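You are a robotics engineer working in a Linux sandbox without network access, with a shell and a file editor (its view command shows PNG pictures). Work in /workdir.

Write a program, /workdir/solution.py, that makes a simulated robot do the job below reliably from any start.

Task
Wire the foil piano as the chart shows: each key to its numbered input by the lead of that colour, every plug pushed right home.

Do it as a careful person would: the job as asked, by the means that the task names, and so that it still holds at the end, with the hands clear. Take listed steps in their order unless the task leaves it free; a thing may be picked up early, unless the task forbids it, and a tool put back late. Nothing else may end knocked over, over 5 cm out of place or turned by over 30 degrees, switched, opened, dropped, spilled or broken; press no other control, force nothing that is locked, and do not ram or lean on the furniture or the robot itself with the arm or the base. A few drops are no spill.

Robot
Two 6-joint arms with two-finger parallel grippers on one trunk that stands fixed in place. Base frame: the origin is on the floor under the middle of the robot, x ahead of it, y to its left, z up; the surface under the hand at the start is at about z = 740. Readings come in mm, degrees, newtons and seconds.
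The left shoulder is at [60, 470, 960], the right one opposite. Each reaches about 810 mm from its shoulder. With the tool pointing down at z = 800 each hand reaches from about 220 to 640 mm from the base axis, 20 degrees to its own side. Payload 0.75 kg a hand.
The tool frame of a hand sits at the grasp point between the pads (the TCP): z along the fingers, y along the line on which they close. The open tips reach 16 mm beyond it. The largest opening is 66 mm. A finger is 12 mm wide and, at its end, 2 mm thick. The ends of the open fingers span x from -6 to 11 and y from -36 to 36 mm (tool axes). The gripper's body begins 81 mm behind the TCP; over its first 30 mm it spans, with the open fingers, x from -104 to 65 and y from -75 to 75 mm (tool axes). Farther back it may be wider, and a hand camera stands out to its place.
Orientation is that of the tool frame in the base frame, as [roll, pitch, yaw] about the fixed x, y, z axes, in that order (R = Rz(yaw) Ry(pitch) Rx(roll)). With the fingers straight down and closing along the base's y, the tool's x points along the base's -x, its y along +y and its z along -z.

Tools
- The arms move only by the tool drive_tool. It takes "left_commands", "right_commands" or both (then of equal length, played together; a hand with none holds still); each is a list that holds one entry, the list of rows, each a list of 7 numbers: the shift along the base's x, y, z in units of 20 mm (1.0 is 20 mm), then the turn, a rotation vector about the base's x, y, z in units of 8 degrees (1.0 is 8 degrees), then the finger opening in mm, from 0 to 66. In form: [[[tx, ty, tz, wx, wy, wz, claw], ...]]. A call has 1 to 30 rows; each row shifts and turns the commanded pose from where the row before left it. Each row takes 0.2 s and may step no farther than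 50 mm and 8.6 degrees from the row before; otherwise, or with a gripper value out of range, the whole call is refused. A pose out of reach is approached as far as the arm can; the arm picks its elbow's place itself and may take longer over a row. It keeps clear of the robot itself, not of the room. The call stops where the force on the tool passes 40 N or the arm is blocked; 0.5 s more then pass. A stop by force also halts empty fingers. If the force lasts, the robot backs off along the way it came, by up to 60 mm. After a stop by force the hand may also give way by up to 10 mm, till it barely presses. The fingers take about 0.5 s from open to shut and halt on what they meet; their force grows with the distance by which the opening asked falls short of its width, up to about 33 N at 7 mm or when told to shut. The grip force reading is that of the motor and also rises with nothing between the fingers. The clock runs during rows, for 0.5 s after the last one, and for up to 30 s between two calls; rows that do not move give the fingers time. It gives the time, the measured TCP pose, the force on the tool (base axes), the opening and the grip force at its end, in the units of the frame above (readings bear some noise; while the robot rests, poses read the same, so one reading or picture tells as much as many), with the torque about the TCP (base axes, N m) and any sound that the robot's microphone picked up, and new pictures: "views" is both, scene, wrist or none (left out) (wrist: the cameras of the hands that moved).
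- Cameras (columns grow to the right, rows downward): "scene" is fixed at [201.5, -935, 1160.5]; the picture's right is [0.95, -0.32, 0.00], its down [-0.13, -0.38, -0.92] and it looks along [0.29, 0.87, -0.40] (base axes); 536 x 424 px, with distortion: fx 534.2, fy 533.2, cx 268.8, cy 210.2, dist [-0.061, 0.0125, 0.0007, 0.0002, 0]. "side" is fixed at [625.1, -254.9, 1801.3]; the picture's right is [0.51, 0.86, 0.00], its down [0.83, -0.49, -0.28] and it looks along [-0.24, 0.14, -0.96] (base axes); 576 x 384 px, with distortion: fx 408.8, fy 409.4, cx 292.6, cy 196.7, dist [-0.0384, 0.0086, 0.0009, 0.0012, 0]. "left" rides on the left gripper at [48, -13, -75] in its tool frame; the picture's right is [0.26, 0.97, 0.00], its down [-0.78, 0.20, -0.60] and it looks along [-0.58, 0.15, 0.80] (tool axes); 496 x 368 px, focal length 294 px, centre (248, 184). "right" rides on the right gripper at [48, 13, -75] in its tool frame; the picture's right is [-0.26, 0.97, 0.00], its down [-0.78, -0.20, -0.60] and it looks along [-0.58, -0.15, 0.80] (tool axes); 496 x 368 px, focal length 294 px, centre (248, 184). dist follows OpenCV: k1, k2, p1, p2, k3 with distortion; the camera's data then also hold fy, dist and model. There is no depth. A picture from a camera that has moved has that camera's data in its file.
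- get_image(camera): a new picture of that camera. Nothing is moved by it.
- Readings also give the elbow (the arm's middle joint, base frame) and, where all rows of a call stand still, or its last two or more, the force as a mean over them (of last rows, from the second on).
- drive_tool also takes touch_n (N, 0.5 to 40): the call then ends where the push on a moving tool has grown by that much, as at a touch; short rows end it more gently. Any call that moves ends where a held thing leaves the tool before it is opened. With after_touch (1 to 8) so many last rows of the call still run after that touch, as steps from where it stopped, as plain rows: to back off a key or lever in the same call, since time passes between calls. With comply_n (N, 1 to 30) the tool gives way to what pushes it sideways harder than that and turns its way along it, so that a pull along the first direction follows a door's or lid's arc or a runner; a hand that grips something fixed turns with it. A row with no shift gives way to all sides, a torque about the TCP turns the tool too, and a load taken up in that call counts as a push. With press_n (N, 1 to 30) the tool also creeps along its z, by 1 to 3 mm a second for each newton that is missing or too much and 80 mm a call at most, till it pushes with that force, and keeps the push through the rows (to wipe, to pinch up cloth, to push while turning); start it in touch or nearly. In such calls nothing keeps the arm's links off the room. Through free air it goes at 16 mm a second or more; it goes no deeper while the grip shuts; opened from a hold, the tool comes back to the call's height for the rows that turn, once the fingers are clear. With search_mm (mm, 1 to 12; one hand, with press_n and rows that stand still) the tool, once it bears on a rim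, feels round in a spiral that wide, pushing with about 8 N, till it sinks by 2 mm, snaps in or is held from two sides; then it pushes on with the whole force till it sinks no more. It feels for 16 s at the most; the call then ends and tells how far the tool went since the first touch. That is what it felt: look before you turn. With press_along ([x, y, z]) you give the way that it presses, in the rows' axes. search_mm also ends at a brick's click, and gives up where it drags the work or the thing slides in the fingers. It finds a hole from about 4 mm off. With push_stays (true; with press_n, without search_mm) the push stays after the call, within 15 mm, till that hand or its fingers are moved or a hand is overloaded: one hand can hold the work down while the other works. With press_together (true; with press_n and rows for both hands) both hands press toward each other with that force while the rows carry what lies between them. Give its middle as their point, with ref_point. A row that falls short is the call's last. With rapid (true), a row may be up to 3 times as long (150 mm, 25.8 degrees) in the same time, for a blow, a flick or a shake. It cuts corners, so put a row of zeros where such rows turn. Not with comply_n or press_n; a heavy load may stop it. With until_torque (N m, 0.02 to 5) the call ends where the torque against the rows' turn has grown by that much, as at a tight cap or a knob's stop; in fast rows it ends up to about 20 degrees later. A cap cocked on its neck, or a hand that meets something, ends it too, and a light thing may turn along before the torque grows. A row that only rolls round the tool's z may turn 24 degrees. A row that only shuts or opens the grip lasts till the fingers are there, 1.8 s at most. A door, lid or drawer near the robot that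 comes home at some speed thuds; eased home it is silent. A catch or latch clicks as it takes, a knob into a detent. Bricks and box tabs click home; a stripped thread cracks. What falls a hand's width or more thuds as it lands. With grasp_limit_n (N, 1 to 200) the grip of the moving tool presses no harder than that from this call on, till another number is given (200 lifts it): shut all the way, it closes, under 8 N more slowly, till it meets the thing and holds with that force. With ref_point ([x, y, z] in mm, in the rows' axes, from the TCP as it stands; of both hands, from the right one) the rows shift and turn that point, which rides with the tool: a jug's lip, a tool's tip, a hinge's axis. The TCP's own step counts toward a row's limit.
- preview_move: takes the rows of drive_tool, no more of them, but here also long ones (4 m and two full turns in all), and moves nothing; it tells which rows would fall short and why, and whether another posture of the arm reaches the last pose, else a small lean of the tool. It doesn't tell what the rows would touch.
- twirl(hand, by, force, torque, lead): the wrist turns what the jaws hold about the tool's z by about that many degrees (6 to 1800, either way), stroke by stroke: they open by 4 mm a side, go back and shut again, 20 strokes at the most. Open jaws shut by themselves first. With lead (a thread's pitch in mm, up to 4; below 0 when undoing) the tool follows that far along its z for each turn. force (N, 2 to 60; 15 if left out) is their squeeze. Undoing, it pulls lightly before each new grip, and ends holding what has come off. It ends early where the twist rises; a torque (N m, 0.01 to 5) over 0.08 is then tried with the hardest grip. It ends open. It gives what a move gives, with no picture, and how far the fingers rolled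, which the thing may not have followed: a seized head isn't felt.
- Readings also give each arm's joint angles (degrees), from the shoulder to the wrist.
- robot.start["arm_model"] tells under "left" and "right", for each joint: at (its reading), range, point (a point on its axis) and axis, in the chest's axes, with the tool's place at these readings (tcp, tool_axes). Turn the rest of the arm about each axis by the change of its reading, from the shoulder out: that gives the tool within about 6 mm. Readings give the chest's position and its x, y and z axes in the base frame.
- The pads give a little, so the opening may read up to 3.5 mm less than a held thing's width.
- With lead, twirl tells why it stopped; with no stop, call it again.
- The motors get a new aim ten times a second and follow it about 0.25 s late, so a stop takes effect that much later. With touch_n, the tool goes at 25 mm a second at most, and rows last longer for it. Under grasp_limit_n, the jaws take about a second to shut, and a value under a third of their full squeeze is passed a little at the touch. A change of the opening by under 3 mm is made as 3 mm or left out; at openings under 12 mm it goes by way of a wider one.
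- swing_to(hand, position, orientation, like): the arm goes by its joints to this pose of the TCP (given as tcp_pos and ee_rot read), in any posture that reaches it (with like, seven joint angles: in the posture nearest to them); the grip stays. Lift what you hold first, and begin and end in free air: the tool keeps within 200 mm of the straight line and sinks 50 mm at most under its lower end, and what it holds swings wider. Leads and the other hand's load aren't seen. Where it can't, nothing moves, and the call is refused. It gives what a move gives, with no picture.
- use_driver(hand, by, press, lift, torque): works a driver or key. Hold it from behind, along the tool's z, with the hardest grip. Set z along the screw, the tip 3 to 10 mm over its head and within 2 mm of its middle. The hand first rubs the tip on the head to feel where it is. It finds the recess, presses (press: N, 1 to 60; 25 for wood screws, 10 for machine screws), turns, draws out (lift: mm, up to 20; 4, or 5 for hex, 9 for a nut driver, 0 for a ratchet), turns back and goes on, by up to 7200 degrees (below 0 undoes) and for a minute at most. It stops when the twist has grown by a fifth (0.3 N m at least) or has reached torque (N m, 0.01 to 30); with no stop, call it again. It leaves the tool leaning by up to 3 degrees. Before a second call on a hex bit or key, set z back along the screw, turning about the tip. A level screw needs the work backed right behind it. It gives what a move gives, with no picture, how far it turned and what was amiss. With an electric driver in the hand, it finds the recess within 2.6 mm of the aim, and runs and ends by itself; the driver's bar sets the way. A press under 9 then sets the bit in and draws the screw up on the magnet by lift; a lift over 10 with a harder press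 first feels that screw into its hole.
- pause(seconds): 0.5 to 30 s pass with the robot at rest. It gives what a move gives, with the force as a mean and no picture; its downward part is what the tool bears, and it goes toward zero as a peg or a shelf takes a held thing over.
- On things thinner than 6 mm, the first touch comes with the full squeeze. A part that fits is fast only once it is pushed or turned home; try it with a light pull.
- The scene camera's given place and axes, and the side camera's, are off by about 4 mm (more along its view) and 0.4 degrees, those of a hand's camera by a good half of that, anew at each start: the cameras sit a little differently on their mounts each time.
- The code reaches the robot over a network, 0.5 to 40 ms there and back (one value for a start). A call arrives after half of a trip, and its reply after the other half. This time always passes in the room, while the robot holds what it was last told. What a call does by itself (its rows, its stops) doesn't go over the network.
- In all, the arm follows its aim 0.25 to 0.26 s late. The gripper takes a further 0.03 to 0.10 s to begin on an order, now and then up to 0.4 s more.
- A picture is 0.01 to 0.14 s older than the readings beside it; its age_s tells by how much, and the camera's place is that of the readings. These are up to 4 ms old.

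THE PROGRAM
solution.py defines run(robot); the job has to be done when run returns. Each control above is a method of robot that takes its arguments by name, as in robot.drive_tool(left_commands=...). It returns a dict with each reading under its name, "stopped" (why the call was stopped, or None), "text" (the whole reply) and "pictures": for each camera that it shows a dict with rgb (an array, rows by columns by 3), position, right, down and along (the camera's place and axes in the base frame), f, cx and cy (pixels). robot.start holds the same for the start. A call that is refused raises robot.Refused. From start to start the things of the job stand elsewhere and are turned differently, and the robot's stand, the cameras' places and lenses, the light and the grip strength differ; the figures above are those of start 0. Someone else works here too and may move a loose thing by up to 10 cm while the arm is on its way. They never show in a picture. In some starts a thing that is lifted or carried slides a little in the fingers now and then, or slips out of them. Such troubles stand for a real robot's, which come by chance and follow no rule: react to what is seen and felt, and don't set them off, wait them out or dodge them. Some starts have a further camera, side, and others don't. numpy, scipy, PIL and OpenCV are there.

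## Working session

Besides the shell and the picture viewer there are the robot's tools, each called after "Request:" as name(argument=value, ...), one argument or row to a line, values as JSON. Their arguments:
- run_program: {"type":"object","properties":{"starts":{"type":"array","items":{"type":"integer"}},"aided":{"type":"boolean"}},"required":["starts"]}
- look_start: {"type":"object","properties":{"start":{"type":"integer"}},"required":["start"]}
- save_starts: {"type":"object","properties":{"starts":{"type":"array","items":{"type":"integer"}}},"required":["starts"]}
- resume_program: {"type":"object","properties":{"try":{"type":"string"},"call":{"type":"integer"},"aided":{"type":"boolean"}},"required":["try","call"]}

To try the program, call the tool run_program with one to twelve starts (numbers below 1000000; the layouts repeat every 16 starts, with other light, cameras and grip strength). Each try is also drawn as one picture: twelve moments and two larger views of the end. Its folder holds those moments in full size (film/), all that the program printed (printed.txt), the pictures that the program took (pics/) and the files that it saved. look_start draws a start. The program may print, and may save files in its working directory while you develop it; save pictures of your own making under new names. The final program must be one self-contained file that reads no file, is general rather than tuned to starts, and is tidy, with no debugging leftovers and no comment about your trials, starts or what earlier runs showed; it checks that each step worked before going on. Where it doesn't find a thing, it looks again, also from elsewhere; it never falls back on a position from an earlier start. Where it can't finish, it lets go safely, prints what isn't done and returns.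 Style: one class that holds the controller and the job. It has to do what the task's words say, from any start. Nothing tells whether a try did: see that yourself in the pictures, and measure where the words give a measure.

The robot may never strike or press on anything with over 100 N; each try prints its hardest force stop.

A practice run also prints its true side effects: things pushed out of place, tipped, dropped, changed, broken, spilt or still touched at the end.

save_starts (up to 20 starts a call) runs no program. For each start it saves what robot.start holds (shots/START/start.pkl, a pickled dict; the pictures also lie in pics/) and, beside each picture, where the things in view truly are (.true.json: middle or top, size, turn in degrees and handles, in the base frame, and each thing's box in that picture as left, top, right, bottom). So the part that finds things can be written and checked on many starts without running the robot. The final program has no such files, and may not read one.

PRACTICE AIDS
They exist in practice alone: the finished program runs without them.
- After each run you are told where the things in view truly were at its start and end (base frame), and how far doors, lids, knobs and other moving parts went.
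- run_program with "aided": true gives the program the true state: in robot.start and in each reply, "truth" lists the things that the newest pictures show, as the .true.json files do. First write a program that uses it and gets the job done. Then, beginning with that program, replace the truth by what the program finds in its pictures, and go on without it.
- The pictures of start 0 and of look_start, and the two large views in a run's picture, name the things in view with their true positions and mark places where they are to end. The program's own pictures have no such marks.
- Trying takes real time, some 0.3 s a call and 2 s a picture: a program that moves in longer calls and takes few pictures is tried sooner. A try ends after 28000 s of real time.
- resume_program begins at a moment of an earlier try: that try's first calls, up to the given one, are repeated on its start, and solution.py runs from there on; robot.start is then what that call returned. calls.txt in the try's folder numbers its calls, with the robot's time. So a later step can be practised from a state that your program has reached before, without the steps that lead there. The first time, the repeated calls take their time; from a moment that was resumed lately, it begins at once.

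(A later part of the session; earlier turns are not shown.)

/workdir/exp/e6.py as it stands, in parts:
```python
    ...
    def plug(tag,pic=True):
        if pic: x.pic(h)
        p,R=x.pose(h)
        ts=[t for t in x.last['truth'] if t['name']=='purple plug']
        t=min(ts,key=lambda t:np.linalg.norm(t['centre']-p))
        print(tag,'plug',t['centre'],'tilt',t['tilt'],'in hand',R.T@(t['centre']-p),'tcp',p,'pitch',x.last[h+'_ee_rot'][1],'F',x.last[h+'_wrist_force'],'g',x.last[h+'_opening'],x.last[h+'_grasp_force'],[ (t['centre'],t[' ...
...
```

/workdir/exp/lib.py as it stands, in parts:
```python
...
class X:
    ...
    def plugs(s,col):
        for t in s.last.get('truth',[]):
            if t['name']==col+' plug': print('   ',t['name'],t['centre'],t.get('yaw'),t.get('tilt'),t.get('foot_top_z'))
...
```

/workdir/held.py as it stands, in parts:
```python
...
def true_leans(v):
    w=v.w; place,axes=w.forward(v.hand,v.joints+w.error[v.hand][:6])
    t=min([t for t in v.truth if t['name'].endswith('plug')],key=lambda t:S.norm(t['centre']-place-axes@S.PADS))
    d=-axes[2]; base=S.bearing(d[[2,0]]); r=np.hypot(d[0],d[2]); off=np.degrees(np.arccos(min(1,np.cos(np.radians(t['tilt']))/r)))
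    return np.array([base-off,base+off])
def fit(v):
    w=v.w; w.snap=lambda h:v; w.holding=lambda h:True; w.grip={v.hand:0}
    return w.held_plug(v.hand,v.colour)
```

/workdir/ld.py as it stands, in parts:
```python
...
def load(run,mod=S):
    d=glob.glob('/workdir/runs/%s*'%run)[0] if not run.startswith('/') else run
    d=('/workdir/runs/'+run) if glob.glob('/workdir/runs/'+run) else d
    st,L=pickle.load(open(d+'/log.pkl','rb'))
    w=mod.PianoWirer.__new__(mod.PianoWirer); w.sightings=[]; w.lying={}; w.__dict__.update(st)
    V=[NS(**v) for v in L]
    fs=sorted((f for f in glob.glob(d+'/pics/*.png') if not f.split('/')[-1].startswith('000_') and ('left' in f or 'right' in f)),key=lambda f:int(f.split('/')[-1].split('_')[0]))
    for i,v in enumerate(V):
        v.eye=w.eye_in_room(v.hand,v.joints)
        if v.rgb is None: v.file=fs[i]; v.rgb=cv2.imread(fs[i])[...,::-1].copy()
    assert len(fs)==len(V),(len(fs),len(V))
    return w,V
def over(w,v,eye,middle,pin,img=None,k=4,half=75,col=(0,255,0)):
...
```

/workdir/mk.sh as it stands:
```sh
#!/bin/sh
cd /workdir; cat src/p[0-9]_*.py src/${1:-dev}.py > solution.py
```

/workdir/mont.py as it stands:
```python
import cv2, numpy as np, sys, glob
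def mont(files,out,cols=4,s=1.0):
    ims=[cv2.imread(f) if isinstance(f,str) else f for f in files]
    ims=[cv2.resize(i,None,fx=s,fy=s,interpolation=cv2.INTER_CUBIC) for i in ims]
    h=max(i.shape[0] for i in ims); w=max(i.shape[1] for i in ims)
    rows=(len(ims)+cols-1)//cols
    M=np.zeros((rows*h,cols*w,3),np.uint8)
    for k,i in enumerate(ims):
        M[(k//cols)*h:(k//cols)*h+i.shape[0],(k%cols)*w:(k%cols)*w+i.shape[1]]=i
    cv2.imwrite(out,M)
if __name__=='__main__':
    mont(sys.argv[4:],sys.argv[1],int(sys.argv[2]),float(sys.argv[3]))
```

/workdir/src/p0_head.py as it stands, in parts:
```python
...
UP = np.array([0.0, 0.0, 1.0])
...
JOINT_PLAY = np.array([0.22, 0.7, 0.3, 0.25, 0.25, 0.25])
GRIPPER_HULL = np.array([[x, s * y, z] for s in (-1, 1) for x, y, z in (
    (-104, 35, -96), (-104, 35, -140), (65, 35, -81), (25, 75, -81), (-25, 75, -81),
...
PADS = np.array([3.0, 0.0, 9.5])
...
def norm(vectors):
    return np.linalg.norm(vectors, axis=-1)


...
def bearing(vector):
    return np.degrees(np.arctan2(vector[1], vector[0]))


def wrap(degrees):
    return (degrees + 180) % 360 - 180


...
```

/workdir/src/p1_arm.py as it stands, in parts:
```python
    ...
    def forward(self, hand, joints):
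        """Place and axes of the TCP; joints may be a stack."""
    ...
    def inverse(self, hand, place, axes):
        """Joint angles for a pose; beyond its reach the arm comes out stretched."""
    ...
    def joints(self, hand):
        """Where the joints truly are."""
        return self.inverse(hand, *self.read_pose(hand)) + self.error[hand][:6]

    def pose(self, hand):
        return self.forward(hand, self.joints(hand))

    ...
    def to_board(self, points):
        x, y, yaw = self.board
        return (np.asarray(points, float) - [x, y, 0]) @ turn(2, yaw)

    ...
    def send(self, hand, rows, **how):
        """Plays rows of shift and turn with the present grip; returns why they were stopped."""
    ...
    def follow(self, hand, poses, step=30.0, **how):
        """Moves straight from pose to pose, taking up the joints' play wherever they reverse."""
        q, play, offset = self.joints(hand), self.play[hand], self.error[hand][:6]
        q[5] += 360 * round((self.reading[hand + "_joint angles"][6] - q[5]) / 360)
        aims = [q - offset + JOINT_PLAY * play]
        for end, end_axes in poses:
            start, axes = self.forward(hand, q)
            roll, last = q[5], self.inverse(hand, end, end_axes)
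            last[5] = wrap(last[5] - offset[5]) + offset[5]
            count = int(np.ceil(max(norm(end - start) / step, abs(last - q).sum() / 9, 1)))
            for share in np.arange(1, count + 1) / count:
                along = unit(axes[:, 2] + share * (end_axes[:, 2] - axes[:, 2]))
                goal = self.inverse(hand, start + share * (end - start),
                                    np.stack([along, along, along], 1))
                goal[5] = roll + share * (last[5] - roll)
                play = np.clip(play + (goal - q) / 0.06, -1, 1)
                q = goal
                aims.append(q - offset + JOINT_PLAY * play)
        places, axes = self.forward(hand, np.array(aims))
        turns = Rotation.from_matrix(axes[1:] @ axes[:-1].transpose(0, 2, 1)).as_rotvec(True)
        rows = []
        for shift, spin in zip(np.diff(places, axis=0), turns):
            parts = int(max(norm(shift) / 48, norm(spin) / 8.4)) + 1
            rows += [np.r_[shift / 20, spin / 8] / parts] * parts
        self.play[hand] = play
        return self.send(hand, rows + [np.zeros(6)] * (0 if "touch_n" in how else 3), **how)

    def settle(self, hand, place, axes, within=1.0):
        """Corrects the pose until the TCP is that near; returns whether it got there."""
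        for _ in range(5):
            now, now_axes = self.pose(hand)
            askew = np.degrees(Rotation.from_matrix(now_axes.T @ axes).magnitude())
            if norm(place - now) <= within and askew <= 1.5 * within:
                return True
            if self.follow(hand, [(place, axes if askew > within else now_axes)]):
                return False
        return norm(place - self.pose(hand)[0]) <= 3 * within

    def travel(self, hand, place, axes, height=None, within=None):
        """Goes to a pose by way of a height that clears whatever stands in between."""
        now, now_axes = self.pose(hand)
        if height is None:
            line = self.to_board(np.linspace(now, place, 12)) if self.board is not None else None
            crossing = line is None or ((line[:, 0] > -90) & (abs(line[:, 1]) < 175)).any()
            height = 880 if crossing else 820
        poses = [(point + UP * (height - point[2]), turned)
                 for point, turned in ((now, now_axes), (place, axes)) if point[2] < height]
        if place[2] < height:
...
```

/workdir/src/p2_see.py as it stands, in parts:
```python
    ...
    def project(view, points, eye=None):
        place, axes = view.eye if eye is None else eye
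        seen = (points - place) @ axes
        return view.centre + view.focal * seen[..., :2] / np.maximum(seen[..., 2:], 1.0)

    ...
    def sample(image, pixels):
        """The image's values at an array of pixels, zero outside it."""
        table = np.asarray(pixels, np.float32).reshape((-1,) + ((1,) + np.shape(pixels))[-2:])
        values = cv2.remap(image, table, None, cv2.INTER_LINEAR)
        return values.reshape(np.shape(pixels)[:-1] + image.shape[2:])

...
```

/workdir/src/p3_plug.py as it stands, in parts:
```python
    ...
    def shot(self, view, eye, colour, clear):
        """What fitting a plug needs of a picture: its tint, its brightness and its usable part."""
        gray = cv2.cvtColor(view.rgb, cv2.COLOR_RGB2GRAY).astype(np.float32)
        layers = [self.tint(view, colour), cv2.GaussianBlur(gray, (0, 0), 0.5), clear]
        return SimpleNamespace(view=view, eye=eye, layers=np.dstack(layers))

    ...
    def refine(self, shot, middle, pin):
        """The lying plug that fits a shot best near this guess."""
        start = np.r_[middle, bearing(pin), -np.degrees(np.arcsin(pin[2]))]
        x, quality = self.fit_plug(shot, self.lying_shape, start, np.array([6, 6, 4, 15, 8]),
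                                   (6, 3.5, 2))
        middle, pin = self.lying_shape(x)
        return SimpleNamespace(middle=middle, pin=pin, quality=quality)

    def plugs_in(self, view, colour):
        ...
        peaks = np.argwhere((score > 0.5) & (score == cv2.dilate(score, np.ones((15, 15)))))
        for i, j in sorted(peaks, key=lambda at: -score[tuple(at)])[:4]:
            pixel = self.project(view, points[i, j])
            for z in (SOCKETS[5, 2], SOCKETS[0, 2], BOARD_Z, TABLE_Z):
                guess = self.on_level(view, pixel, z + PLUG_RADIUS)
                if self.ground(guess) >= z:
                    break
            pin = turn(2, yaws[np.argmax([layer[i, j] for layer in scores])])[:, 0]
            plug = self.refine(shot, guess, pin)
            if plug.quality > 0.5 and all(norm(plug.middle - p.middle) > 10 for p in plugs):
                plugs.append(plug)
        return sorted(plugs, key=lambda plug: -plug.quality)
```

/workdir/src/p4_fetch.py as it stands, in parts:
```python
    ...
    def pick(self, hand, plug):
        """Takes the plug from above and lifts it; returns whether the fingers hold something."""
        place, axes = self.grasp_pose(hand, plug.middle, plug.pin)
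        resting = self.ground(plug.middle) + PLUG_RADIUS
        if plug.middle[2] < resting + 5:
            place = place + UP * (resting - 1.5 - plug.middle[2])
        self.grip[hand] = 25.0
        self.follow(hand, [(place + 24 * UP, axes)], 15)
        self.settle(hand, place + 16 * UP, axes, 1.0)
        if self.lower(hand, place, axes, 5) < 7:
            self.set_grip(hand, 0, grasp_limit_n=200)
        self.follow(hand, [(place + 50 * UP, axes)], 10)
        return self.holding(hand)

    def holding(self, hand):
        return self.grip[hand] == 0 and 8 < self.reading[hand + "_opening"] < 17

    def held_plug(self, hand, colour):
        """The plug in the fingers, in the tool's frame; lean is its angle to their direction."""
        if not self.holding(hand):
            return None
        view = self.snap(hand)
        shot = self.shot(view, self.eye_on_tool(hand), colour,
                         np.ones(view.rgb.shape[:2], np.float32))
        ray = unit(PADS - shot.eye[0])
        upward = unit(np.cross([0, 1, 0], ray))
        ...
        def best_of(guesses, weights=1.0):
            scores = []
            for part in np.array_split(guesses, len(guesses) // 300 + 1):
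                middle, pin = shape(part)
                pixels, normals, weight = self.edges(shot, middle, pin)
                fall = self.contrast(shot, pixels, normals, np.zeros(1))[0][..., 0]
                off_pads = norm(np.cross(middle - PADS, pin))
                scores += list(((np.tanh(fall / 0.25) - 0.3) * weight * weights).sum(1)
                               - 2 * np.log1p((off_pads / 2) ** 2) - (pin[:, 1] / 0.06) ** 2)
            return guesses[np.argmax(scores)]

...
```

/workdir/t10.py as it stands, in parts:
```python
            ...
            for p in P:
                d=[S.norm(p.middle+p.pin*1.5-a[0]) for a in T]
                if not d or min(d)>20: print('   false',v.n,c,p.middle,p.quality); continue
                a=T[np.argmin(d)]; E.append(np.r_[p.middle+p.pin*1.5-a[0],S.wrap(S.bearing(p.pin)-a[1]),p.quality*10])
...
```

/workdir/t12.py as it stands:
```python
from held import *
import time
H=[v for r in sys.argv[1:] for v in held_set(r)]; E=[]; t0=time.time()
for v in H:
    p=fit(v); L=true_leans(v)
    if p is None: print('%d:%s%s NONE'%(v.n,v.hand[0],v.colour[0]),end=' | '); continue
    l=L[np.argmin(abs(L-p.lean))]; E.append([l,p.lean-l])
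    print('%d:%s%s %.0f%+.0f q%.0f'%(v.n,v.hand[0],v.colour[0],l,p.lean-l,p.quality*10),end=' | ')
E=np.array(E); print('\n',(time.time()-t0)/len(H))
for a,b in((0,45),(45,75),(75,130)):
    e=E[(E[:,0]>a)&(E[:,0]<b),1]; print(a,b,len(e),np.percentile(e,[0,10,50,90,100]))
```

```bash
cd /workdir && python3 - <<'E'
s=open('src/p0_head.py').read()
s=s.replace("GRIPPER_HULL =","JOINT_STIFFNESS = np.array([100.0, 200.0, 150.0, 35.0, 38.0, 20.0])  # N m per radian\nGRIPPER_HULL =")
open('src/p0_head.py','w').write(s)

s=open('src/p1_arm.py').read()
a=s.index("        places, axes = self.forward(hand, np.array(aims))"); b=s.index("    def settle(")
s=s[:a]+'''        self.play[hand] = play
        return self.send(hand, self.rows_through(hand, np.array(aims), "touch_n" not in how), **how)

    def rows_through(self, hand, joints, rest=True):
        """Rows that lead from one set of joint angles to the next, then give the arm time."""
        places, axes = self.forward(hand, joints)
        turns = Rotation.from_matrix(axes[1:] @ axes[:-1].transpose(0, 2, 1)).as_rotvec(True)
        rows = []
        for shift, spin in zip(np.diff(places, axis=0), turns):
            parts = int(max(norm(shift) / 48, norm(spin) / 8.4)) + 1
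            rows += [np.r_[shift / 20, spin / 8] / parts] * parts
        return rows + [np.zeros(6)] * 3 * rest

    def bear_down(self, hand, place, axes, more):
        """Presses straight down by more newtons, staying upright over place as the joints give."""
        q, height = self.joints(hand), self.pose(hand)[0][2]
        levers = (height - self.forward(hand, q + np.eye(6) * 0.01)[0][:, 2]) / np.radians(10)
        aim = self.inverse(hand, np.r_[place[:2], height], axes)
        aim += np.degrees(more * levers / JOINT_STIFFNESS)
        self.play[hand] = np.zeros(6)
        return self.send(hand, self.rows_through(hand, np.linspace(q, q + wrap(aim - q), 5)))

'''+s[b:]
open('src/p1_arm.py','w').write(s)

s=open('src/p4_fetch.py').read()
s=s.replace("def held_plug(self, hand, colour):","def held_plug(self, hand, colour, expected):")
s=s.replace('''                off_pads = norm(np.cross(middle - PADS, pin))
                scores += list(((np.tanh(fall / 0.25) - 0.3) * weight * weights).sum(1)
                               - 2 * np.log1p((off_pads / 2) ** 2) - (pin[:, 1] / 0.06) ** 2)''','''                oddness = [norm(np.cross(middle - PADS, pin)) / 2,
                           (bearing(pin.T[::-2]) - expected) / 8]
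                scores += list(((np.tanh(fall / 0.25) - 0.2) * weight * weights).sum(1)
                               - 2 * np.log1p(np.square(oddness)).sum(0) - (pin[:, 1] / 0.06) ** 2)''')
s=s.replace('''        """Takes the plug from above and lifts it; returns whether the fingers hold something."""''','''        """Takes the plug from above and lifts it; returns the lean it should have in the grip."""''')
s=s.replace('''        return self.holding(hand)

    def holding''','''        return bearing((plug.pin @ axes)[::-2])

    def holding''')
open('src/p4_fetch.py','w').write(s)
s=open('held.py').read()
s=s.replace("return w.held_plug(v.hand,v.colour)","L=true_leans(v); return w.held_plug(v.hand,v.colour,90 if abs(L[1]-90)<25 and L[0]<0 else 30)")
open('held.py','w').write(s)
E
./mk.sh dev; python3 t12.py 013_start1 | tail -4; sed -i 's/p.pin\*1.5/p.pin*2/g' t10.py; python3 - <<'E'
s=open('/workdir/ld.py').read()
s=s.replace("    assert len(fs)==len(V),(len(fs),len(V))\n","")
open('/workdir/ld.py','w').write(s)
E
python3 t10.py
```

```text
 0.3039131018580223
0 45 57 [-10.3  -1.8   0.8   4.3  11. ]
45 75 6 [ 5.7  7.8 15.  29.  41.5]
75 130 30 [-15.4 -10.3   1.2   3.5   8.1]
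112 chart ....................C.........
   false 21 red [632.7 147.1 742.6] 0.5526315789473685
   false 21 red [629.6 109.6 744.2] 0.5263157894736842
   false 22 red [639.9 126.8 743.8] 0.5263157894736842
   false 22 yellow [617.1 -91.8 794.1] 0.8333333333333334
   false 23 red [615.4 103.5 742.9] 0.5263157894736842
   false 26 blue [ 603.6 -513.1  743.8] 0.5526315789473685
   false 26 purple [ 546.5 -378.2  742.9] 0.6052631578947368
   false 27 blue [ 603.7 -506.6  744.1] 0.6774193548387096
   false 28 yellow [ 354.6 -836.4  747.5] 0.7631578947368421
   false 28 blue [ 359.  -771.2  745.6] 0.8333333333333333
   false 28 blue [ 470.8 -486.4  744.6] 0.5701754385964912
   false 28 blue [ 602.2 -518.   745.1] 0.5526315789473685
   false 28 blue [ 558.4 -471.7  743.8] 0.5263157894736842
   false 29 blue [ 368.2 -768.6  744.8] 0.6578947368421052
   false 29 blue [ 605.8 -517.1  743. ] 0.5789473684210527
   false 29 purple [ 443.8 -413.5  745.6] 0.5833333333333334
   n 23 mean [-1.9  0.3 -1.9  0.7  9.7] sd [2.2 0.8 2.  1.8 1. ] max [ 7.5  2.5  6.1  4.8 10. ] minq 5.6000000000000005 t 5.4
113 chart .....................C.........
   false 22 red [629.8 309.8 744.1] 0.5526315789473685
   false 22 red [618.6 317.3 743.4] 0.5526315789473685
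   false 22 yellow [533.3  90.9 795. ] 0.6578947368421053
   false 23 red [640.4 296.6 743.1] 0.5526315789473685
   false 23 red [639.  284.7 744. ] 0.5526315789473685
   false 27 blue [ 619.6 -313.3  744.1] 0.5526315789473685
   false 27 purple [ 590.6 -241.9  743.4] 0.5789473684210527
   false 28 blue [ 620.4 -302.9  744.6] 0.5263157894736842
   false 28 purple [ 593.3 -235.9  742.6] 0.5526315789473685
   false 29 blue [ 311.1 -621.   746.3] 0.6842105263157895
   false 29 blue [ 619.4 -307.5  744.1] 0.5263157894736842
   false 30 blue [ 622.3 -312.8  742.8] 0.6333333333333333
   false 30 blue [ 547.4 -328.2  744.9] 0.5701754385964912
   n 27 mean [-1.7  0.8 -2.  -6.5  9.7] sd [ 1.9  0.9  1.9 33.8  0.8] max [  4.3   3.1   7.9 178.9  10. ] minq 6.578947368421052 t 5.1
114 chart ............+.....C....C....
   false 19 red [416.1 169.2 745.6] 0.52
   false 19 yellow [553.3 -20.2 744.1] 0.5789473684210527
   false 20 red [521.2 230.4 742.4] 0.5263157894736842
   false 20 yellow [553.5 -19.6 744. ] 0.5263157894736842
   false 22 red [521.3 233.4 742.3] 0.5263157894736842
   false 24 blue [ 506.2 -529.   744. ] 0.5526315789473685
   false 24 blue [ 503.5 -540.3  743.9] 0.5526315789473685
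   false 24 purple [ 445.8 -464.7  742.5] 0.5263157894736842
   false 24 purple [ 406.1 -493.2  744.3] 0.5263157894736842
   false 25 blue [ 463.  -550.5  744.8] 0.5185185185185185
   false 26 blue [ 557.9 -854.4  746. ] 0.868421052631579
   false 26 blue [ 308.7 -769.6  744.6] 0.7368421052631579
   n 21 mean [-2.7  0.1 -1.3  0.9 10. ] sd [2.  1.3 2.1 2.2 0.1] max [ 5.7  2.5  4.9  6.4 10. ] minq 9.736842105263158 t 5.8
115 chart ..............+........C.........
   false 26 red [499.5 249.3 744. ] 0.5263157894736842
   false 26 red [499.1 262.1 743.8] 0.5263157894736842
   false 29 blue [ 491.3 -301.9  744.9] 0.5526315789473685
   false 29 blue [ 474.4 -273.2  744.7] 0.5526315789473685
   false 29 purple [ 505.5 -212.4  745. ] 0.6052631578947368
   false 29 purple [ 513.  -233.   742.6] 0.5526315789473685
   false 30 purple [ 512.2 -232.6  747.3] 0.65625
   false 30 purple [ 489.1 -265.5  741. ] 0.5263157894736842
   false 31 blue [ 319.2 -673.7  748.2] 0.6578947368421053
   false 32 yellow [ 452.5 -730.8  744.5] 0.75
   n 21 mean [-1.3 -0.2 -2.5  0.4 10. ] sd [1.9 1.5 2.5 1.3 0. ] max [ 3.8  2.7  7.6  3.5 10. ] minq 10.0 t 5.2
116 chart ............+++.........C....
   false 21 yellow [589.5 -39.  796.3] 0.7105263157894737
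   false 25 blue [ 556.9 -502.2  744.1] 0.5263157894736842
   false 26 blue [ 556.2 -481.   743.8] 0.65625
   false 27 blue [ 302.8 -770.   744.9] 0.6578947368421053
   false 27 blue [ 555.4 -481.6  743.9] 0.5526315789473685
   false 27 blue [ 559.2 -493.   743.7] 0.5263157894736842
   false 27 purple [ 399.8 -340.2  747.4] 0.6140350877192983
   false 28 purple [ 486.4 -356.2  745.5] 0.6
   n 17 mean [ -2.6   0.4  -0.7 -10.4   9.9] sd [ 2.9  1.   2.6 42.   0.5] max [  6.5   3.8   7.4 178.   10. ] minq 7.894736842105264 t 4.5
117 chart ......................C.........
   false 23 red [582.8 255.8 744.1] 0.6842105263157895
   false 23 yellow [551.8 127.6 793.5] 0.631578947368421
   false 23 yellow [550.8  77.3 795.6] 0.5555555555555556
   false 23 green [484.6 126.  765.4] 0.5135135135135135
   false 24 red [738.1 223.7 750.5] 0.6052631578947368
   false 24 red [583.4 263.  743.8] 0.5263157894736842
   false 24 yellow [736.2 130.2 750.9] 0.6842105263157895
   false 29 purple [728.3  -4.8 749.5] 0.868421052631579
   false 30 blue [ 326.8 -617.4  746.8] 0.8333333333333334
   false 31 blue [ 585.3 -391.2  742.8] 0.5526315789473685
   n 24 mean [-1.7 -0.3 -2.3 -0.4  9.9] sd [2.  1.  2.8 1.6 0.4] max [ 4.4  2.5  6.7  2.8 10. ] minq 8.26086956521739 t 4.8
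118 chart .................................
   false 24 yellow [519.7 137.1 796.6] 0.6363636363636364
   false 24 yellow [526.  154.2 794.5] 0.631578947368421
   false 26 red [609.1 435.7 743.8] 0.5263157894736842
   false 27 red [610.5 433.4 745.1] 0.5263157894736842
   false 29 blue [ 590.2 -288.6  743.2] 0.6666666666666666
   false 30 blue [ 588.9 -288.6  744.2] 0.8333333333333333
   false 31 yellow [ 440.7 -622.4  747.7] 0.5701754385964912
   false 31 blue [ 330.  -563.8  746.3] 0.631578947368421
   false 31 blue [ 604.1 -306.2  744.4] 0.5526315789473685
   false 31 purple [ 560.4 -187.7  742.9] 0.5789473684210527
   false 32 blue [ 606.  -306.8  743.1] 0.5263157894736842
   false 32 blue [ 585.5 -334.7  743.5] 0.5263157894736842
   n 21 mean [-0.6 -0.2 -1.7 -0.1  9.9] sd [1.6 1.  1.9 0.6 0.3] max [ 3.7  2.8  5.2  1.3 10. ] minq 8.771929824561402 t 5.6
119 chart ......................C.........
   false 23 red [585.6 235.1 742.7] 0.5263157894736842
   false 23 yellow [533.1  -7.3 794.4] 0.8157894736842105
   false 24 red [740.7 100.7 750.3] 0.7631578947368421
   false 25 red [585.  245.4 743.3] 0.5789473684210527
   false 26 red [585.2 245.  743.4] 0.5526315789473685
   false 28 purple [ 508.8 -273.1  744.3] 0.5263157894736842
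   false 29 blue [ 534.5 -531.2  745.5] 0.56
   false 30 blue [ 305.9 -670.7  744.9] 0.7368421052631579
   false 30 blue [ 565.2 -520.2  745.5] 0.5263157894736842
   false 31 blue [ 566.  -504.6  744. ] 0.5263157894736842
   false 31 blue [ 551.3 -534.8  744.2] 0.5263157894736842
   n 25 mean [-1.  -0.  -1.5 -7.2  9.9] sd [ 2.3  1.3  2.1 34.9  0.3] max [  3.8   4.3   5.9 177.7  10. ] minq 8.571428571428571 t 4.8
120 chart ..............+.....C.........
   false 21 yellow [549.2 -58.6 794.2] 0.6578947368421053
   false 26 blue [ 581.7 -303.2  744.5] 0.5526315789473685
   false 26 blue [ 550.4 -285.3  744.3] 0.5263157894736842
   false 26 purple [ 494.3 -296.4  742.7] 0.5263157894736842
   false 26 purple [ 475.7 -272.5  743.3] 0.5263157894736842
   false 27 purple [ 486.2 -318.1  742.6] 0.5263157894736842
   false 28 yellow [ 320.8 -780.1  751.4] 0.6129032258064516
   false 28 blue [ 310.4 -720.5  744. ] 0.6052631578947368
   false 29 yellow [ 455.9 -776.5  743.5] 0.6578947368421053
   false 29 yellow [ 428.5 -781.6  745.8] 0.5769230769230769
   false 29 blue [ 482.4 -341.2  746.8] 0.5833333333333334
   n 18 mean [-1.7 -0.3 -2.   0.5 10. ] sd [1.  0.8 2.5 0.9 0. ] max [ 2.5  1.7  9.5  2.4 10. ] minq 10.0 t 5.0
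121 chart .+...................C.........
   false 22 yellow [568.8  41.6 795.5] 0.631578947368421
   false 22 yellow [570.4  14.8 798.6] 0.5789473684210527
   false 23 red [660.5 224.4 743.4] 0.5263157894736842
   false 23 yellow [570.4 105.1 792.1] 0.7631578947368421
   false 23 yellow [574.   82.8 788.6] 0.5526315789473685
   false 24 blue [286.8 436.7 746.9] 0.7083333333333334
   false 24 blue [286.8 456.2 746.9] 0.6129032258064516
   false 25 red [663.  226.  742.7] 0.5277777777777778
   false 25 green [580.4 469.6 743.2] 0.5526315789473685
   false 27 blue [ 581.4 -226.7  744.1] 0.5526315789473685
   false 27 purple [ 500.8 -256.   742.4] 0.5263157894736842
   false 27 purple [ 479.8 -226.1  744.3] 0.5263157894736842
   false 28 blue [ 559.  -207.   743.8] 0.5526315789473685
   false 28 blue [ 582.1 -227.7  744.6] 0.5263157894736842
   false 29 blue [ 357.4 -631.5  742.6] 0.5526315789473685
   n 28 mean [-0.6 -0.2 -1.5 -5.7  9.7] sd [ 2.1  1.1  2.1 32.7  1. ] max [  6.    2.6   7.  175.2  10. ] minq 5.7142857142857135 t 5.8
122 chart ..............................
   false 21 yellow [561.2 -26.4 792.7] 0.7631578947368421
   false 21 yellow [562.7 -47.7 794.1] 0.7105263157894737
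   false 22 yellow [553.4  13.  795.4] 0.65625
   false 23 yellow [305.2  80.4 747.3] 0.6578947368421052
   false 26 blue [ 620.  -390.5  744.2] 0.5263157894736842
   false 26 purple [ 536.4 -352.4  742.7] 0.5789473684210527
   false 27 blue [ 622.1 -397.9  743.9] 0.5263157894736842
   false 28 yellow [ 338.5 -782.6  748. ] 0.7419354838709677
   false 28 blue [ 319.7 -717.4  744.7] 0.7368421052631579
   false 28 blue [ 615.8 -409.2  744. ] 0.6
   false 29 yellow [ 438.  -779.6  746. ] 0.72
   n 26 mean [ 0.3 -0.2 -1.2  0.1  9.2] sd [ 4.4  1.   1.4 47.4  1.4] max [ 18.5   2.5   4.6 179.4  10. ] minq 5.701754385964913 t 5.3
123 chart ................................
   false 23 red [557.3 180.3 745.7] 0.5263157894736842
   false 23 yellow [522.8  21.8 793.7] 0.5789473684210527
   false 24 yellow [516.2 114.3 742.6] 0.5263157894736842
   false 28 blue [ 383.5 -433.7  745.4] 0.56
   false 28 purple [ 450.9 -237.2  745.6] 0.5789473684210527
   false 28 purple [ 344.6 -232.4  745.4] 0.5652173913043478
   false 29 blue [ 447.8 -433.5  744.5] 0.5789473684210527
   false 30 blue [ 267.  -668.7  742.2] 0.6842105263157895
   false 31 yellow [ 405.8 -720.2  742.9] 0.6578947368421052
   n 18 mean [-1.9  0.4 -1.  -0.8  9.6] sd [2.4 1.2 2.2 1.1 1.1] max [ 5.7  3.2  7.9  3.1 10. ] minq 5.217391304347826 t 5.0
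```

```bash
cd /workdir && python3 - <<'E'
s=open('src/p3_plug.py').read()
a=s.index("            plug = self.refine(shot, guess, pin)"); 
s=s[:a]+'''            x, y, _ = self.to_board(guess)
            if x > 200 or abs(y) > 600:
                continue
            plug = max((self.refine(shot, guess, way) for way in (pin, -pin)),
                       key=lambda plug: plug.quality)
            body = np.array([plug.middle + along * plug.pin + across * np.cross(plug.pin, UP)
                             for along in range(-10, 11, 2) for across in (-3, 0, 3)])
            filled, shown = (self.sample(layer, self.project(view, body)).sum()
                             for layer in (mask, shot.layers[..., 2]))
            plug.quality *= min(1, filled / (0.9 * shown + 0.1))
            if plug.quality > 0.6 and all(norm(plug.middle - p.middle) > 10 for p in plugs):
                plugs.append(plug)
        return sorted(plugs, key=lambda plug: -plug.quality)
'''
open('src/p3_plug.py','w').write(s)
s=open('t10.py').read()
s=s.replace("print('   false',v.n,c,p.middle,p.quality)","print('   false',v.n,c,w.to_board(p.middle).round(),round(p.quality,2))")
open('t10.py','w').write(s)
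E
./mk.sh dev; python3 t10.py | grep -v chart
```

```text
   false 22 yellow [115.  47. 793.] 0.73
   false 29 blue [-205. -601.  745.] 0.66
   n 23 mean [-1.8  0.3 -1.9 -7.3  9.7] sd [ 2.9  0.8  2.  36.7  0.7] max [ 11.2   2.5   6.1 179.5  10. ] minq 7.199999999999999 t 6.0
   n 27 mean [-1.8  0.9 -2.   0.2  9.8] sd [1.8 0.9 1.8 1.3 0.8] max [ 4.3  3.1  7.9  4.4 10. ] minq 6.578947368421052 t 5.2
   false 26 blue [-154. -584.  745.] 0.74
   n 21 mean [-2.7  0.1 -1.3  0.9 10. ] sd [2.  1.3 2.1 2.2 0.1] max [ 5.7  2.5  4.9  6.4 10. ] minq 9.736842105263158 t 6.7
   false 31 blue [-155. -598.  748.] 0.66
   n 21 mean [-1.3 -0.2 -2.5  0.4 10. ] sd [1.9 1.5 2.5 1.3 0. ] max [ 3.8  2.7  7.6  3.5 10. ] minq 10.0 t 5.5
   false 21 yellow [113.  94. 796.] 0.67
   n 17 mean [-2.9  0.4 -0.8  0.2 10. ] sd [2.9 1.  2.6 2.3 0.2] max [ 6.5  3.8  7.4  6.5 10. ] minq 9.210526315789473 t 4.7
   n 24 mean [-1.7 -0.3 -2.3 -0.4  9.9] sd [2.  1.  2.8 1.6 0.4] max [ 4.4  2.5  6.7  2.8 10. ] minq 8.26086956521739 t 4.8
   n 23 mean [ 0.4 -0.1 -1.5 15.6  9.7] sd [ 3.7  1.   1.8 50.6  0.9] max [ 11.9   2.8   5.2 179.8  10. ] minq 6.800000000000001 t 5.5
   n 25 mean [-1.  -0.1 -1.6  7.4 10. ] sd [ 2.4  1.4  2.1 35.1  0.1] max [  3.8   4.3   5.9 178.6  10. ] minq 9.649122807017545 t 4.7
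   false 28 blue [-204. -580.  746.] 0.66
   n 18 mean [-1.7 -0.3 -2.   0.5 10. ] sd [1.  0.8 2.5 0.9 0. ] max [ 2.5  1.7  9.5  2.4 10. ] minq 10.0 t 5.1
   false 24 blue [-147.  452.  747.] 0.71
   false 24 blue [-146.  472.  747.] 0.61
   n 28 mean [-0.6 -0.3 -1.5 -5.7  9.8] sd [ 2.7  1.   2.1 33.1  0.6] max [  9.5   2.6   7.  177.6  10. ] minq 7.894736842105264 t 6.1
   false 28 blue [-249. -569.  745.] 0.74
   n 25 mean [ 0.2 -0.2 -1.4  6.9  9.5] sd [ 4.2  1.4  1.2 61.5  1. ] max [ 12.1   4.2   4.6 179.7  10. ] minq 7.017543859649122 t 5.6
   false 30 blue [-111. -596.  742.] 0.68
   n 17 mean [-2.4  0.6 -1.  -0.8  9.8] sd [1.6 0.9 2.3 1.1 0.4] max [ 4.5  1.8  7.9  3.1 10. ] minq 8.75 t 5.2
```

```bash
cd /workdir; wc -l src/*; cat src/p0_head.py src/p1_arm.py
```

```text
   51 src/dev.py
   39 src/dev0.py
  121 src/p0_head.py
  165 src/p1_arm.py
  279 src/p2_see.py
  177 src/p3_plug.py
  163 src/p4_fetch.py
  158 src/p5_insert.py
   20 src/x_stiff.py
 1173 total
"""Wires the foil piano as its chart shows.

The hands first photograph the socket rings from several sides, which tells both where the piano
stands and how each arm's readings are off. Every plug is then picked up from above, swivelled in
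a light grip against the piano's front edge until its pin leads the fingers, and pushed home.

Lengths are in mm and angles in degrees. The piano's own frame has x from the keys to the inputs,
y to the left and z as in the room.
"""
import itertools
from types import SimpleNamespace

import cv2
import numpy as np
from scipy.optimize import least_squares
from scipy.spatial.transform import Rotation

SIDE = {"left": -1, "right": 1}
OTHER = {"left": "right", "right": "left"}
UP = np.array([0.0, 0.0, 1.0])

# The arm: link lengths, working ranges of the joints and the play that friction leaves them.
UPPER_ARM, FOREARM, HAND = np.array([60.0, 0.0, 300.0]), 300.0, 199.7
FLANGE = np.array([[0.0, 0.0, 1.0], [0.0, 1.0, 0.0], [-1.0, 0.0, 0.0]])
JOINT_MIN = np.array([-100.0, -60.0, 30.0, -110.0, 12.0, -171.0])
JOINT_MAX = np.array([130.0, 66.0, 168.0, 110.0, 121.0, 171.0])
JOINT_PLAY = np.array([0.22, 0.7, 0.3, 0.25, 0.25, 0.25])
JOINT_STIFFNESS = np.array([100.0, 200.0, 150.0, 35.0, 38.0, 20.0])  # N m per radian
GRIPPER_HULL = np.array([[x, s * y, z] for s in (-1, 1) for x, y, z in (
    (-104, 35, -96), (-104, 35, -140), (65, 35, -81), (25, 75, -81), (-25, 75, -81),
    (40, 40, -200), (-40, 40, -200))], float)
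FINGER_OUTLINE = np.array([[20, 40, -25], [10, 1, 17], [-5, 0, 16], [-13, 0, -50]], float)

# The piano: five key sockets, then five inputs, each row from left to right.
TABLE_Z, BOARD_Z, BOARD_HALF = 740.0, 758.0, 140.0
SOCKETS = np.array([[x, y, z] for x, z in ((-13.0, 780.2), (78.0, 792.0))
                    for y in (100, 50, 0, -50, -100)])
SOCKET_NAMES = "CDEFG12345"
HOLE_RADIUS, RING_RADIUS = 2.4, 7.4

# The leads: hue and saturation, and a plug's measures from the middle of its body.
COLOURS = {"red": (1, 0.78), "yellow": (44, 0.87), "green": (135, 0.63), "blue": (222, 0.76),
           "purple": (272, 0.63)}
PLUG_RADIUS, BODY_HALF, PIN_TIP, CONE_END = 6.0, 13.5, 27.5, -23.5
PADS = np.array([3.0, 0.0, 9.5])

# Points on a plug's edges: how far along it, at what radius, how far across, which way the end
# face they lie on looks (0 on a flank), 1 if they show only on a face in sight, 1 if they are
# edges of colour rather than of brightness, and their weight.
EDGES = np.array([(along, radius, side * across, *kind) for side in (-1, 1)
                  for alongs, radius, acrosses, *kind in (
    (np.linspace(-11.5, 11.5, 9), 6.0, [6.0], 0, 0, 1, 1.0),
    ([-18.0], 3.3, [3.3], 0, 0, 1, 1.0),
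    ([-21.0], 2.9, [2.9], 0, 0, 1, 1.0),
    ([20.0, 22.0, 24.0], 1.8, [1.8], 0, 0, 0, 0.5),
    ([PIN_TIP], 1.0, [0.1, 0.5], 1, 0, 0, 1.0),
    ([BODY_HALF], 6.0, [2.4, 3.0, 3.6, 4.2, 4.8], 1, 0, 1, 1.0),
    ([BODY_HALF], 6.0, [0.8, 2.2, 3.6], 1, 1, 0, 0.7),
    ([-BODY_HALF], 6.0, [4.5, 4.9, 5.3], -1, 0, 1, 1.0),
    ([-BODY_HALF], 6.0, [0.8, 2.2, 3.4, 4.4], -1, 1, 0, 0.7),
    ([-BODY_HALF], 3.8, [0.8, 2.2], -1, 1, 0, 0.5),
    ([CONE_END], 2.6, [0.5, 1.5], -1, 1, 0, 0.7)) for along in alongs for across in acrosses])


def turn(axis, degrees):
    """Rotation matrix about axis 0, 1 or 2; an array of angles gives a stack of them."""
    angle = np.radians(degrees)
    i, j = (axis + 1) % 3, (axis + 2) % 3
    matrix = np.zeros(np.shape(angle) + (3, 3))
    matrix[..., axis, axis] = 1
    matrix[..., i, i] = matrix[..., j, j] = np.cos(angle)
    matrix[..., j, i] = np.sin(angle)
    matrix[..., i, j] = -matrix[..., j, i]
    return matrix


def facing(yaw, tilt):
    """Tool axes with the camera behind the fingers, which point down and by tilt along yaw."""
    return turn(2, yaw) @ turn(1, 180 - tilt)


def norm(vectors):
    return np.linalg.norm(vectors, axis=-1)


def unit(vectors):
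    return vectors / norm(vectors)[..., None]


def bearing(vector):
    return np.degrees(np.arctan2(vector[1], vector[0]))


def wrap(degrees):
    return (degrees + 180) % 360 - 180


class PianoWirer:
    """Controller and job."""

    def __init__(self, robot):
        self.robot = robot
        self.reading = dict(robot.start)
        chest = np.round(robot.start["chest position"])
        self.shoulder = {hand: chest + robot.start["arm_model"][hand]["point"][1] for hand in SIDE}
        self.grip = {hand: 66.0 for hand in SIDE}
        self.play = {hand: np.zeros(6) for hand in SIDE}
        self.mount = {}
        for hand in SIDE:
            place, axes = self.read_pose(hand)
            eye, eye_axes = self.given_camera(robot.start["pictures"][hand])
            self.mount[hand] = axes.T @ (eye - place), axes.T @ eye_axes
        # Per hand: six joint offsets, then the shift and the turn of its camera on the mount.
        self.error = {hand: np.zeros(12) for hand in SIDE}
        self.white = {hand: np.ones(3, np.float32) for hand in SIDE}
        self.board = None
        self.former_boards = []
        self.sightings = []
        self.filled = {}
        self.lying = {}

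    # ---------------------------------------------------------------- kinematics

    def forward(self, hand, joints):
        """Place and axes of the TCP; joints may be a stack."""
        side, q = SIDE[hand], np.moveaxis(joints, -1, 0)
        waist = turn(2, side * q[0])
        fore = waist @ turn(1, q[1] + q[2] - 90)
        wrist = self.shoulder[hand] + waist @ turn(1, q[1]) @ UPPER_ARM + FOREARM * fore[..., 0]
        axes = fore @ turn(0, side * q[3]) @ turn(1, q[4]) @ turn(0, side * q[5]) @ FLANGE
        return wrist + HAND * axes[..., 2], axes

    def inverse(self, hand, place, axes):
        """Joint angles for a pose; beyond its reach the arm comes out stretched."""
        side, upper = SIDE[hand], norm(UPPER_ARM)
        wrist = place - HAND * axes[:, 2] - self.shoulder[hand]
        far = min(norm(wrist), upper + FOREARM - 0.1)
        rise = np.degrees(np.arcsin(wrist[2] / norm(wrist)))
        above, below = np.degrees(np.arccos(np.clip(
            [(far ** 2 + a * a - b * b) / (2 * a * far)
             for a, b in ((upper, FOREARM), (FOREARM, upper))], -1, 1)))
        shoulder = bearing(UPPER_ARM[::2]) - rise - above
        elbow = 90 - shoulder - rise + below
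        m = (turn(2, bearing(wrist)) @ turn(1, below - rise)).T @ axes @ FLANGE.T
        return np.array([side * bearing(wrist), shoulder, elbow,
                         side * bearing([-m[2, 0], m[1, 0]]),
                         bearing([m[0, 0], norm(m[1:, 0])]),
                         side * bearing([m[0, 2], m[0, 1]])])

    def read_pose(self, hand):
        angles = self.reading[hand + "_ee_rot"]
        return (np.array(self.reading[hand + "_tcp_pos"], float),
                Rotation.from_euler("xyz", angles, degrees=True).as_matrix())

    def joints(self, hand):
        """Where the joints truly are."""
        return self.inverse(hand, *self.read_pose(hand)) + self.error[hand][:6]

    def pose(self, hand):
        return self.forward(hand, self.joints(hand))

    def to_room(self, points, board=None):
        x, y, yaw = self.board if board is None else board
        return np.asarray(points, float) @ turn(2, yaw).T + [x, y, 0]

    def to_board(self, points):
        x, y, yaw = self.board
        return (np.asarray(points, float) - [x, y, 0]) @ turn(2, yaw)

    def strain(self, hand, place, axes):
        """How awkward a pose is; infinite if it is out of reach or the gripper has no room."""
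        q = self.inverse(hand, place, axes) - self.error[hand][:6]
        if (q < JOINT_MIN).any() or (q > JOINT_MAX).any():
            return np.inf
        hull = place + GRIPPER_HULL @ axes.T
        floor = np.full(len(hull), TABLE_Z + 25)
        if self.board is not None:
            x, y, z = self.to_board(hull).T
            floor[np.maximum(abs(x), abs(y)) < BOARD_HALF + 15] = BOARD_Z + 20
            floor[(x > -55) & (abs(y) < BOARD_HALF)] = 802
            floor[(x > -30) & (abs(y) < BOARD_HALF)] = 835
            floor[x > BOARD_HALF + 0.25 * (z - TABLE_Z)] = np.inf
        if (hull[:, 2] < floor).any():
            return np.inf
        return (max(0, 50 - q[2]) / 10) ** 2 + (max(0, 30 - q[4]) / 8) ** 2 + (q[3] / 70) ** 4

    def easiest(self, hand, options):
        """The cheapest workable one of the (cost, place, axes) options as a pose, or None."""
        best, lowest = None, np.inf
        for cost, place, axes in sorted(options, key=lambda option: option[0]):
            if cost >= lowest:
                break
            cost += self.strain(hand, place, axes)
            if cost < lowest:
                best, lowest = (place, axes), cost
        return best

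    # ---------------------------------------------------------------- motion

    def send(self, hand, rows, **how):
        """Plays rows of shift and turn with the present grip; returns why they were stopped."""
        for first in range(0, len(rows), 30):
            part = [[*map(float, row), self.grip[hand]] for row in rows[first:first + 30]]
            reply = self.robot.drive_tool(**{hand + "_commands": [part]}, **how)
            self.reading.update(reply)
            if reply["stopped"]:
                self.play[hand] = np.zeros(6)
                return reply["stopped"]
        return None

    def set_grip(self, hand, opening, **how):
        self.grip[hand] = float(opening)
        self.send(hand, np.zeros((3, 6)), **how)

    def follow(self, hand, poses, step=30.0, **how):
        """Moves straight from pose to pose, taking up the joints' play wherever they reverse."""
        q, play, offset = self.joints(hand), self.play[hand], self.error[hand][:6]
        q[5] += 360 * round((self.reading[hand + "_joint angles"][6] - q[5]) / 360)
        aims = [q - offset + JOINT_PLAY * play]
        for end, end_axes in poses:
            start, axes = self.forward(hand, q)
            roll, last = q[5], self.inverse(hand, end, end_axes)
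            last[5] = wrap(last[5] - offset[5]) + offset[5]
            count = int(np.ceil(max(norm(end - start) / step, abs(last - q).sum() / 9, 1)))
            for share in np.arange(1, count + 1) / count:
                along = unit(axes[:, 2] + share * (end_axes[:, 2] - axes[:, 2]))
                goal = self.inverse(hand, start + share * (end - start),
                                    np.stack([along, along, along], 1))
                goal[5] = roll + share * (last[5] - roll)
                play = np.clip(play + (goal - q) / 0.06, -1, 1)
                q = goal
                aims.append(q - offset + JOINT_PLAY * play)
        self.play[hand] = play
        return self.send(hand, self.rows_through(hand, np.array(aims), "touch_n" not in how), **how)

    def rows_through(self, hand, joints, rest=True):
        """Rows that lead from one set of joint angles to the next, then give the arm time."""
        places, axes = self.forward(hand, joints)
        turns = Rotation.from_matrix(axes[1:] @ axes[:-1].transpose(0, 2, 1)).as_rotvec(True)
        rows = []
        for shift, spin in zip(np.diff(places, axis=0), turns):
            parts = int(max(norm(shift) / 48, norm(spin) / 8.4)) + 1
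            rows += [np.r_[shift / 20, spin / 8] / parts] * parts
        return rows + [np.zeros(6)] * 3 * rest

    def bear_down(self, hand, place, axes, more):
        """Presses straight down by more newtons, staying upright over place as the joints give."""
        q, height = self.joints(hand), self.pose(hand)[0][2]
        levers = (height - self.forward(hand, q + np.eye(6) * 0.01)[0][:, 2]) / np.radians(10)
        aim = self.inverse(hand, np.r_[place[:2], height], axes)
        aim += np.degrees(more * levers / JOINT_STIFFNESS)
        self.play[hand] = np.zeros(6)
        return self.send(hand, self.rows_through(hand, np.linspace(q, q + wrap(aim - q), 5)))

    def settle(self, hand, place, axes, within=1.0):
        """Corrects the pose until the TCP is that near; returns whether it got there."""
        for _ in range(5):
            now, now_axes = self.pose(hand)
            askew = np.degrees(Rotation.from_matrix(now_axes.T @ axes).magnitude())
            if norm(place - now) <= within and askew <= 1.5 * within:
                return True
            if self.follow(hand, [(place, axes if askew > within else now_axes)]):
                return False
        return norm(place - self.pose(hand)[0]) <= 3 * within

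    def travel(self, hand, place, axes, height=None, within=None):
        """Goes to a pose by way of a height that clears whatever stands in between."""
        now, now_axes = self.pose(hand)
        if height is None:
            line = self.to_board(np.linspace(now, place, 12)) if self.board is not None else None
            crossing = line is None or ((line[:, 0] > -90) & (abs(line[:, 1]) < 175)).any()
            height = 880 if crossing else 820
        poses = [(point + UP * (height - point[2]), turned)
                 for point, turned in ((now, now_axes), (place, axes)) if point[2] < height]
        if place[2] < height:
            stopped = self.follow(hand, poses) or self.follow(hand, [(place, axes)], 15)
        else:
            stopped = self.follow(hand, poses + [(place, axes)])
        return not stopped and (within is None or self.settle(hand, place, axes, within))

    def park(self, hand):
        place = self.shoulder[hand] + [215, 0, 40]
        if norm(self.pose(hand)[0] - place) > 40:
            self.grip[hand] = 66.0
            self.travel(hand, place, facing(0, 0))
```

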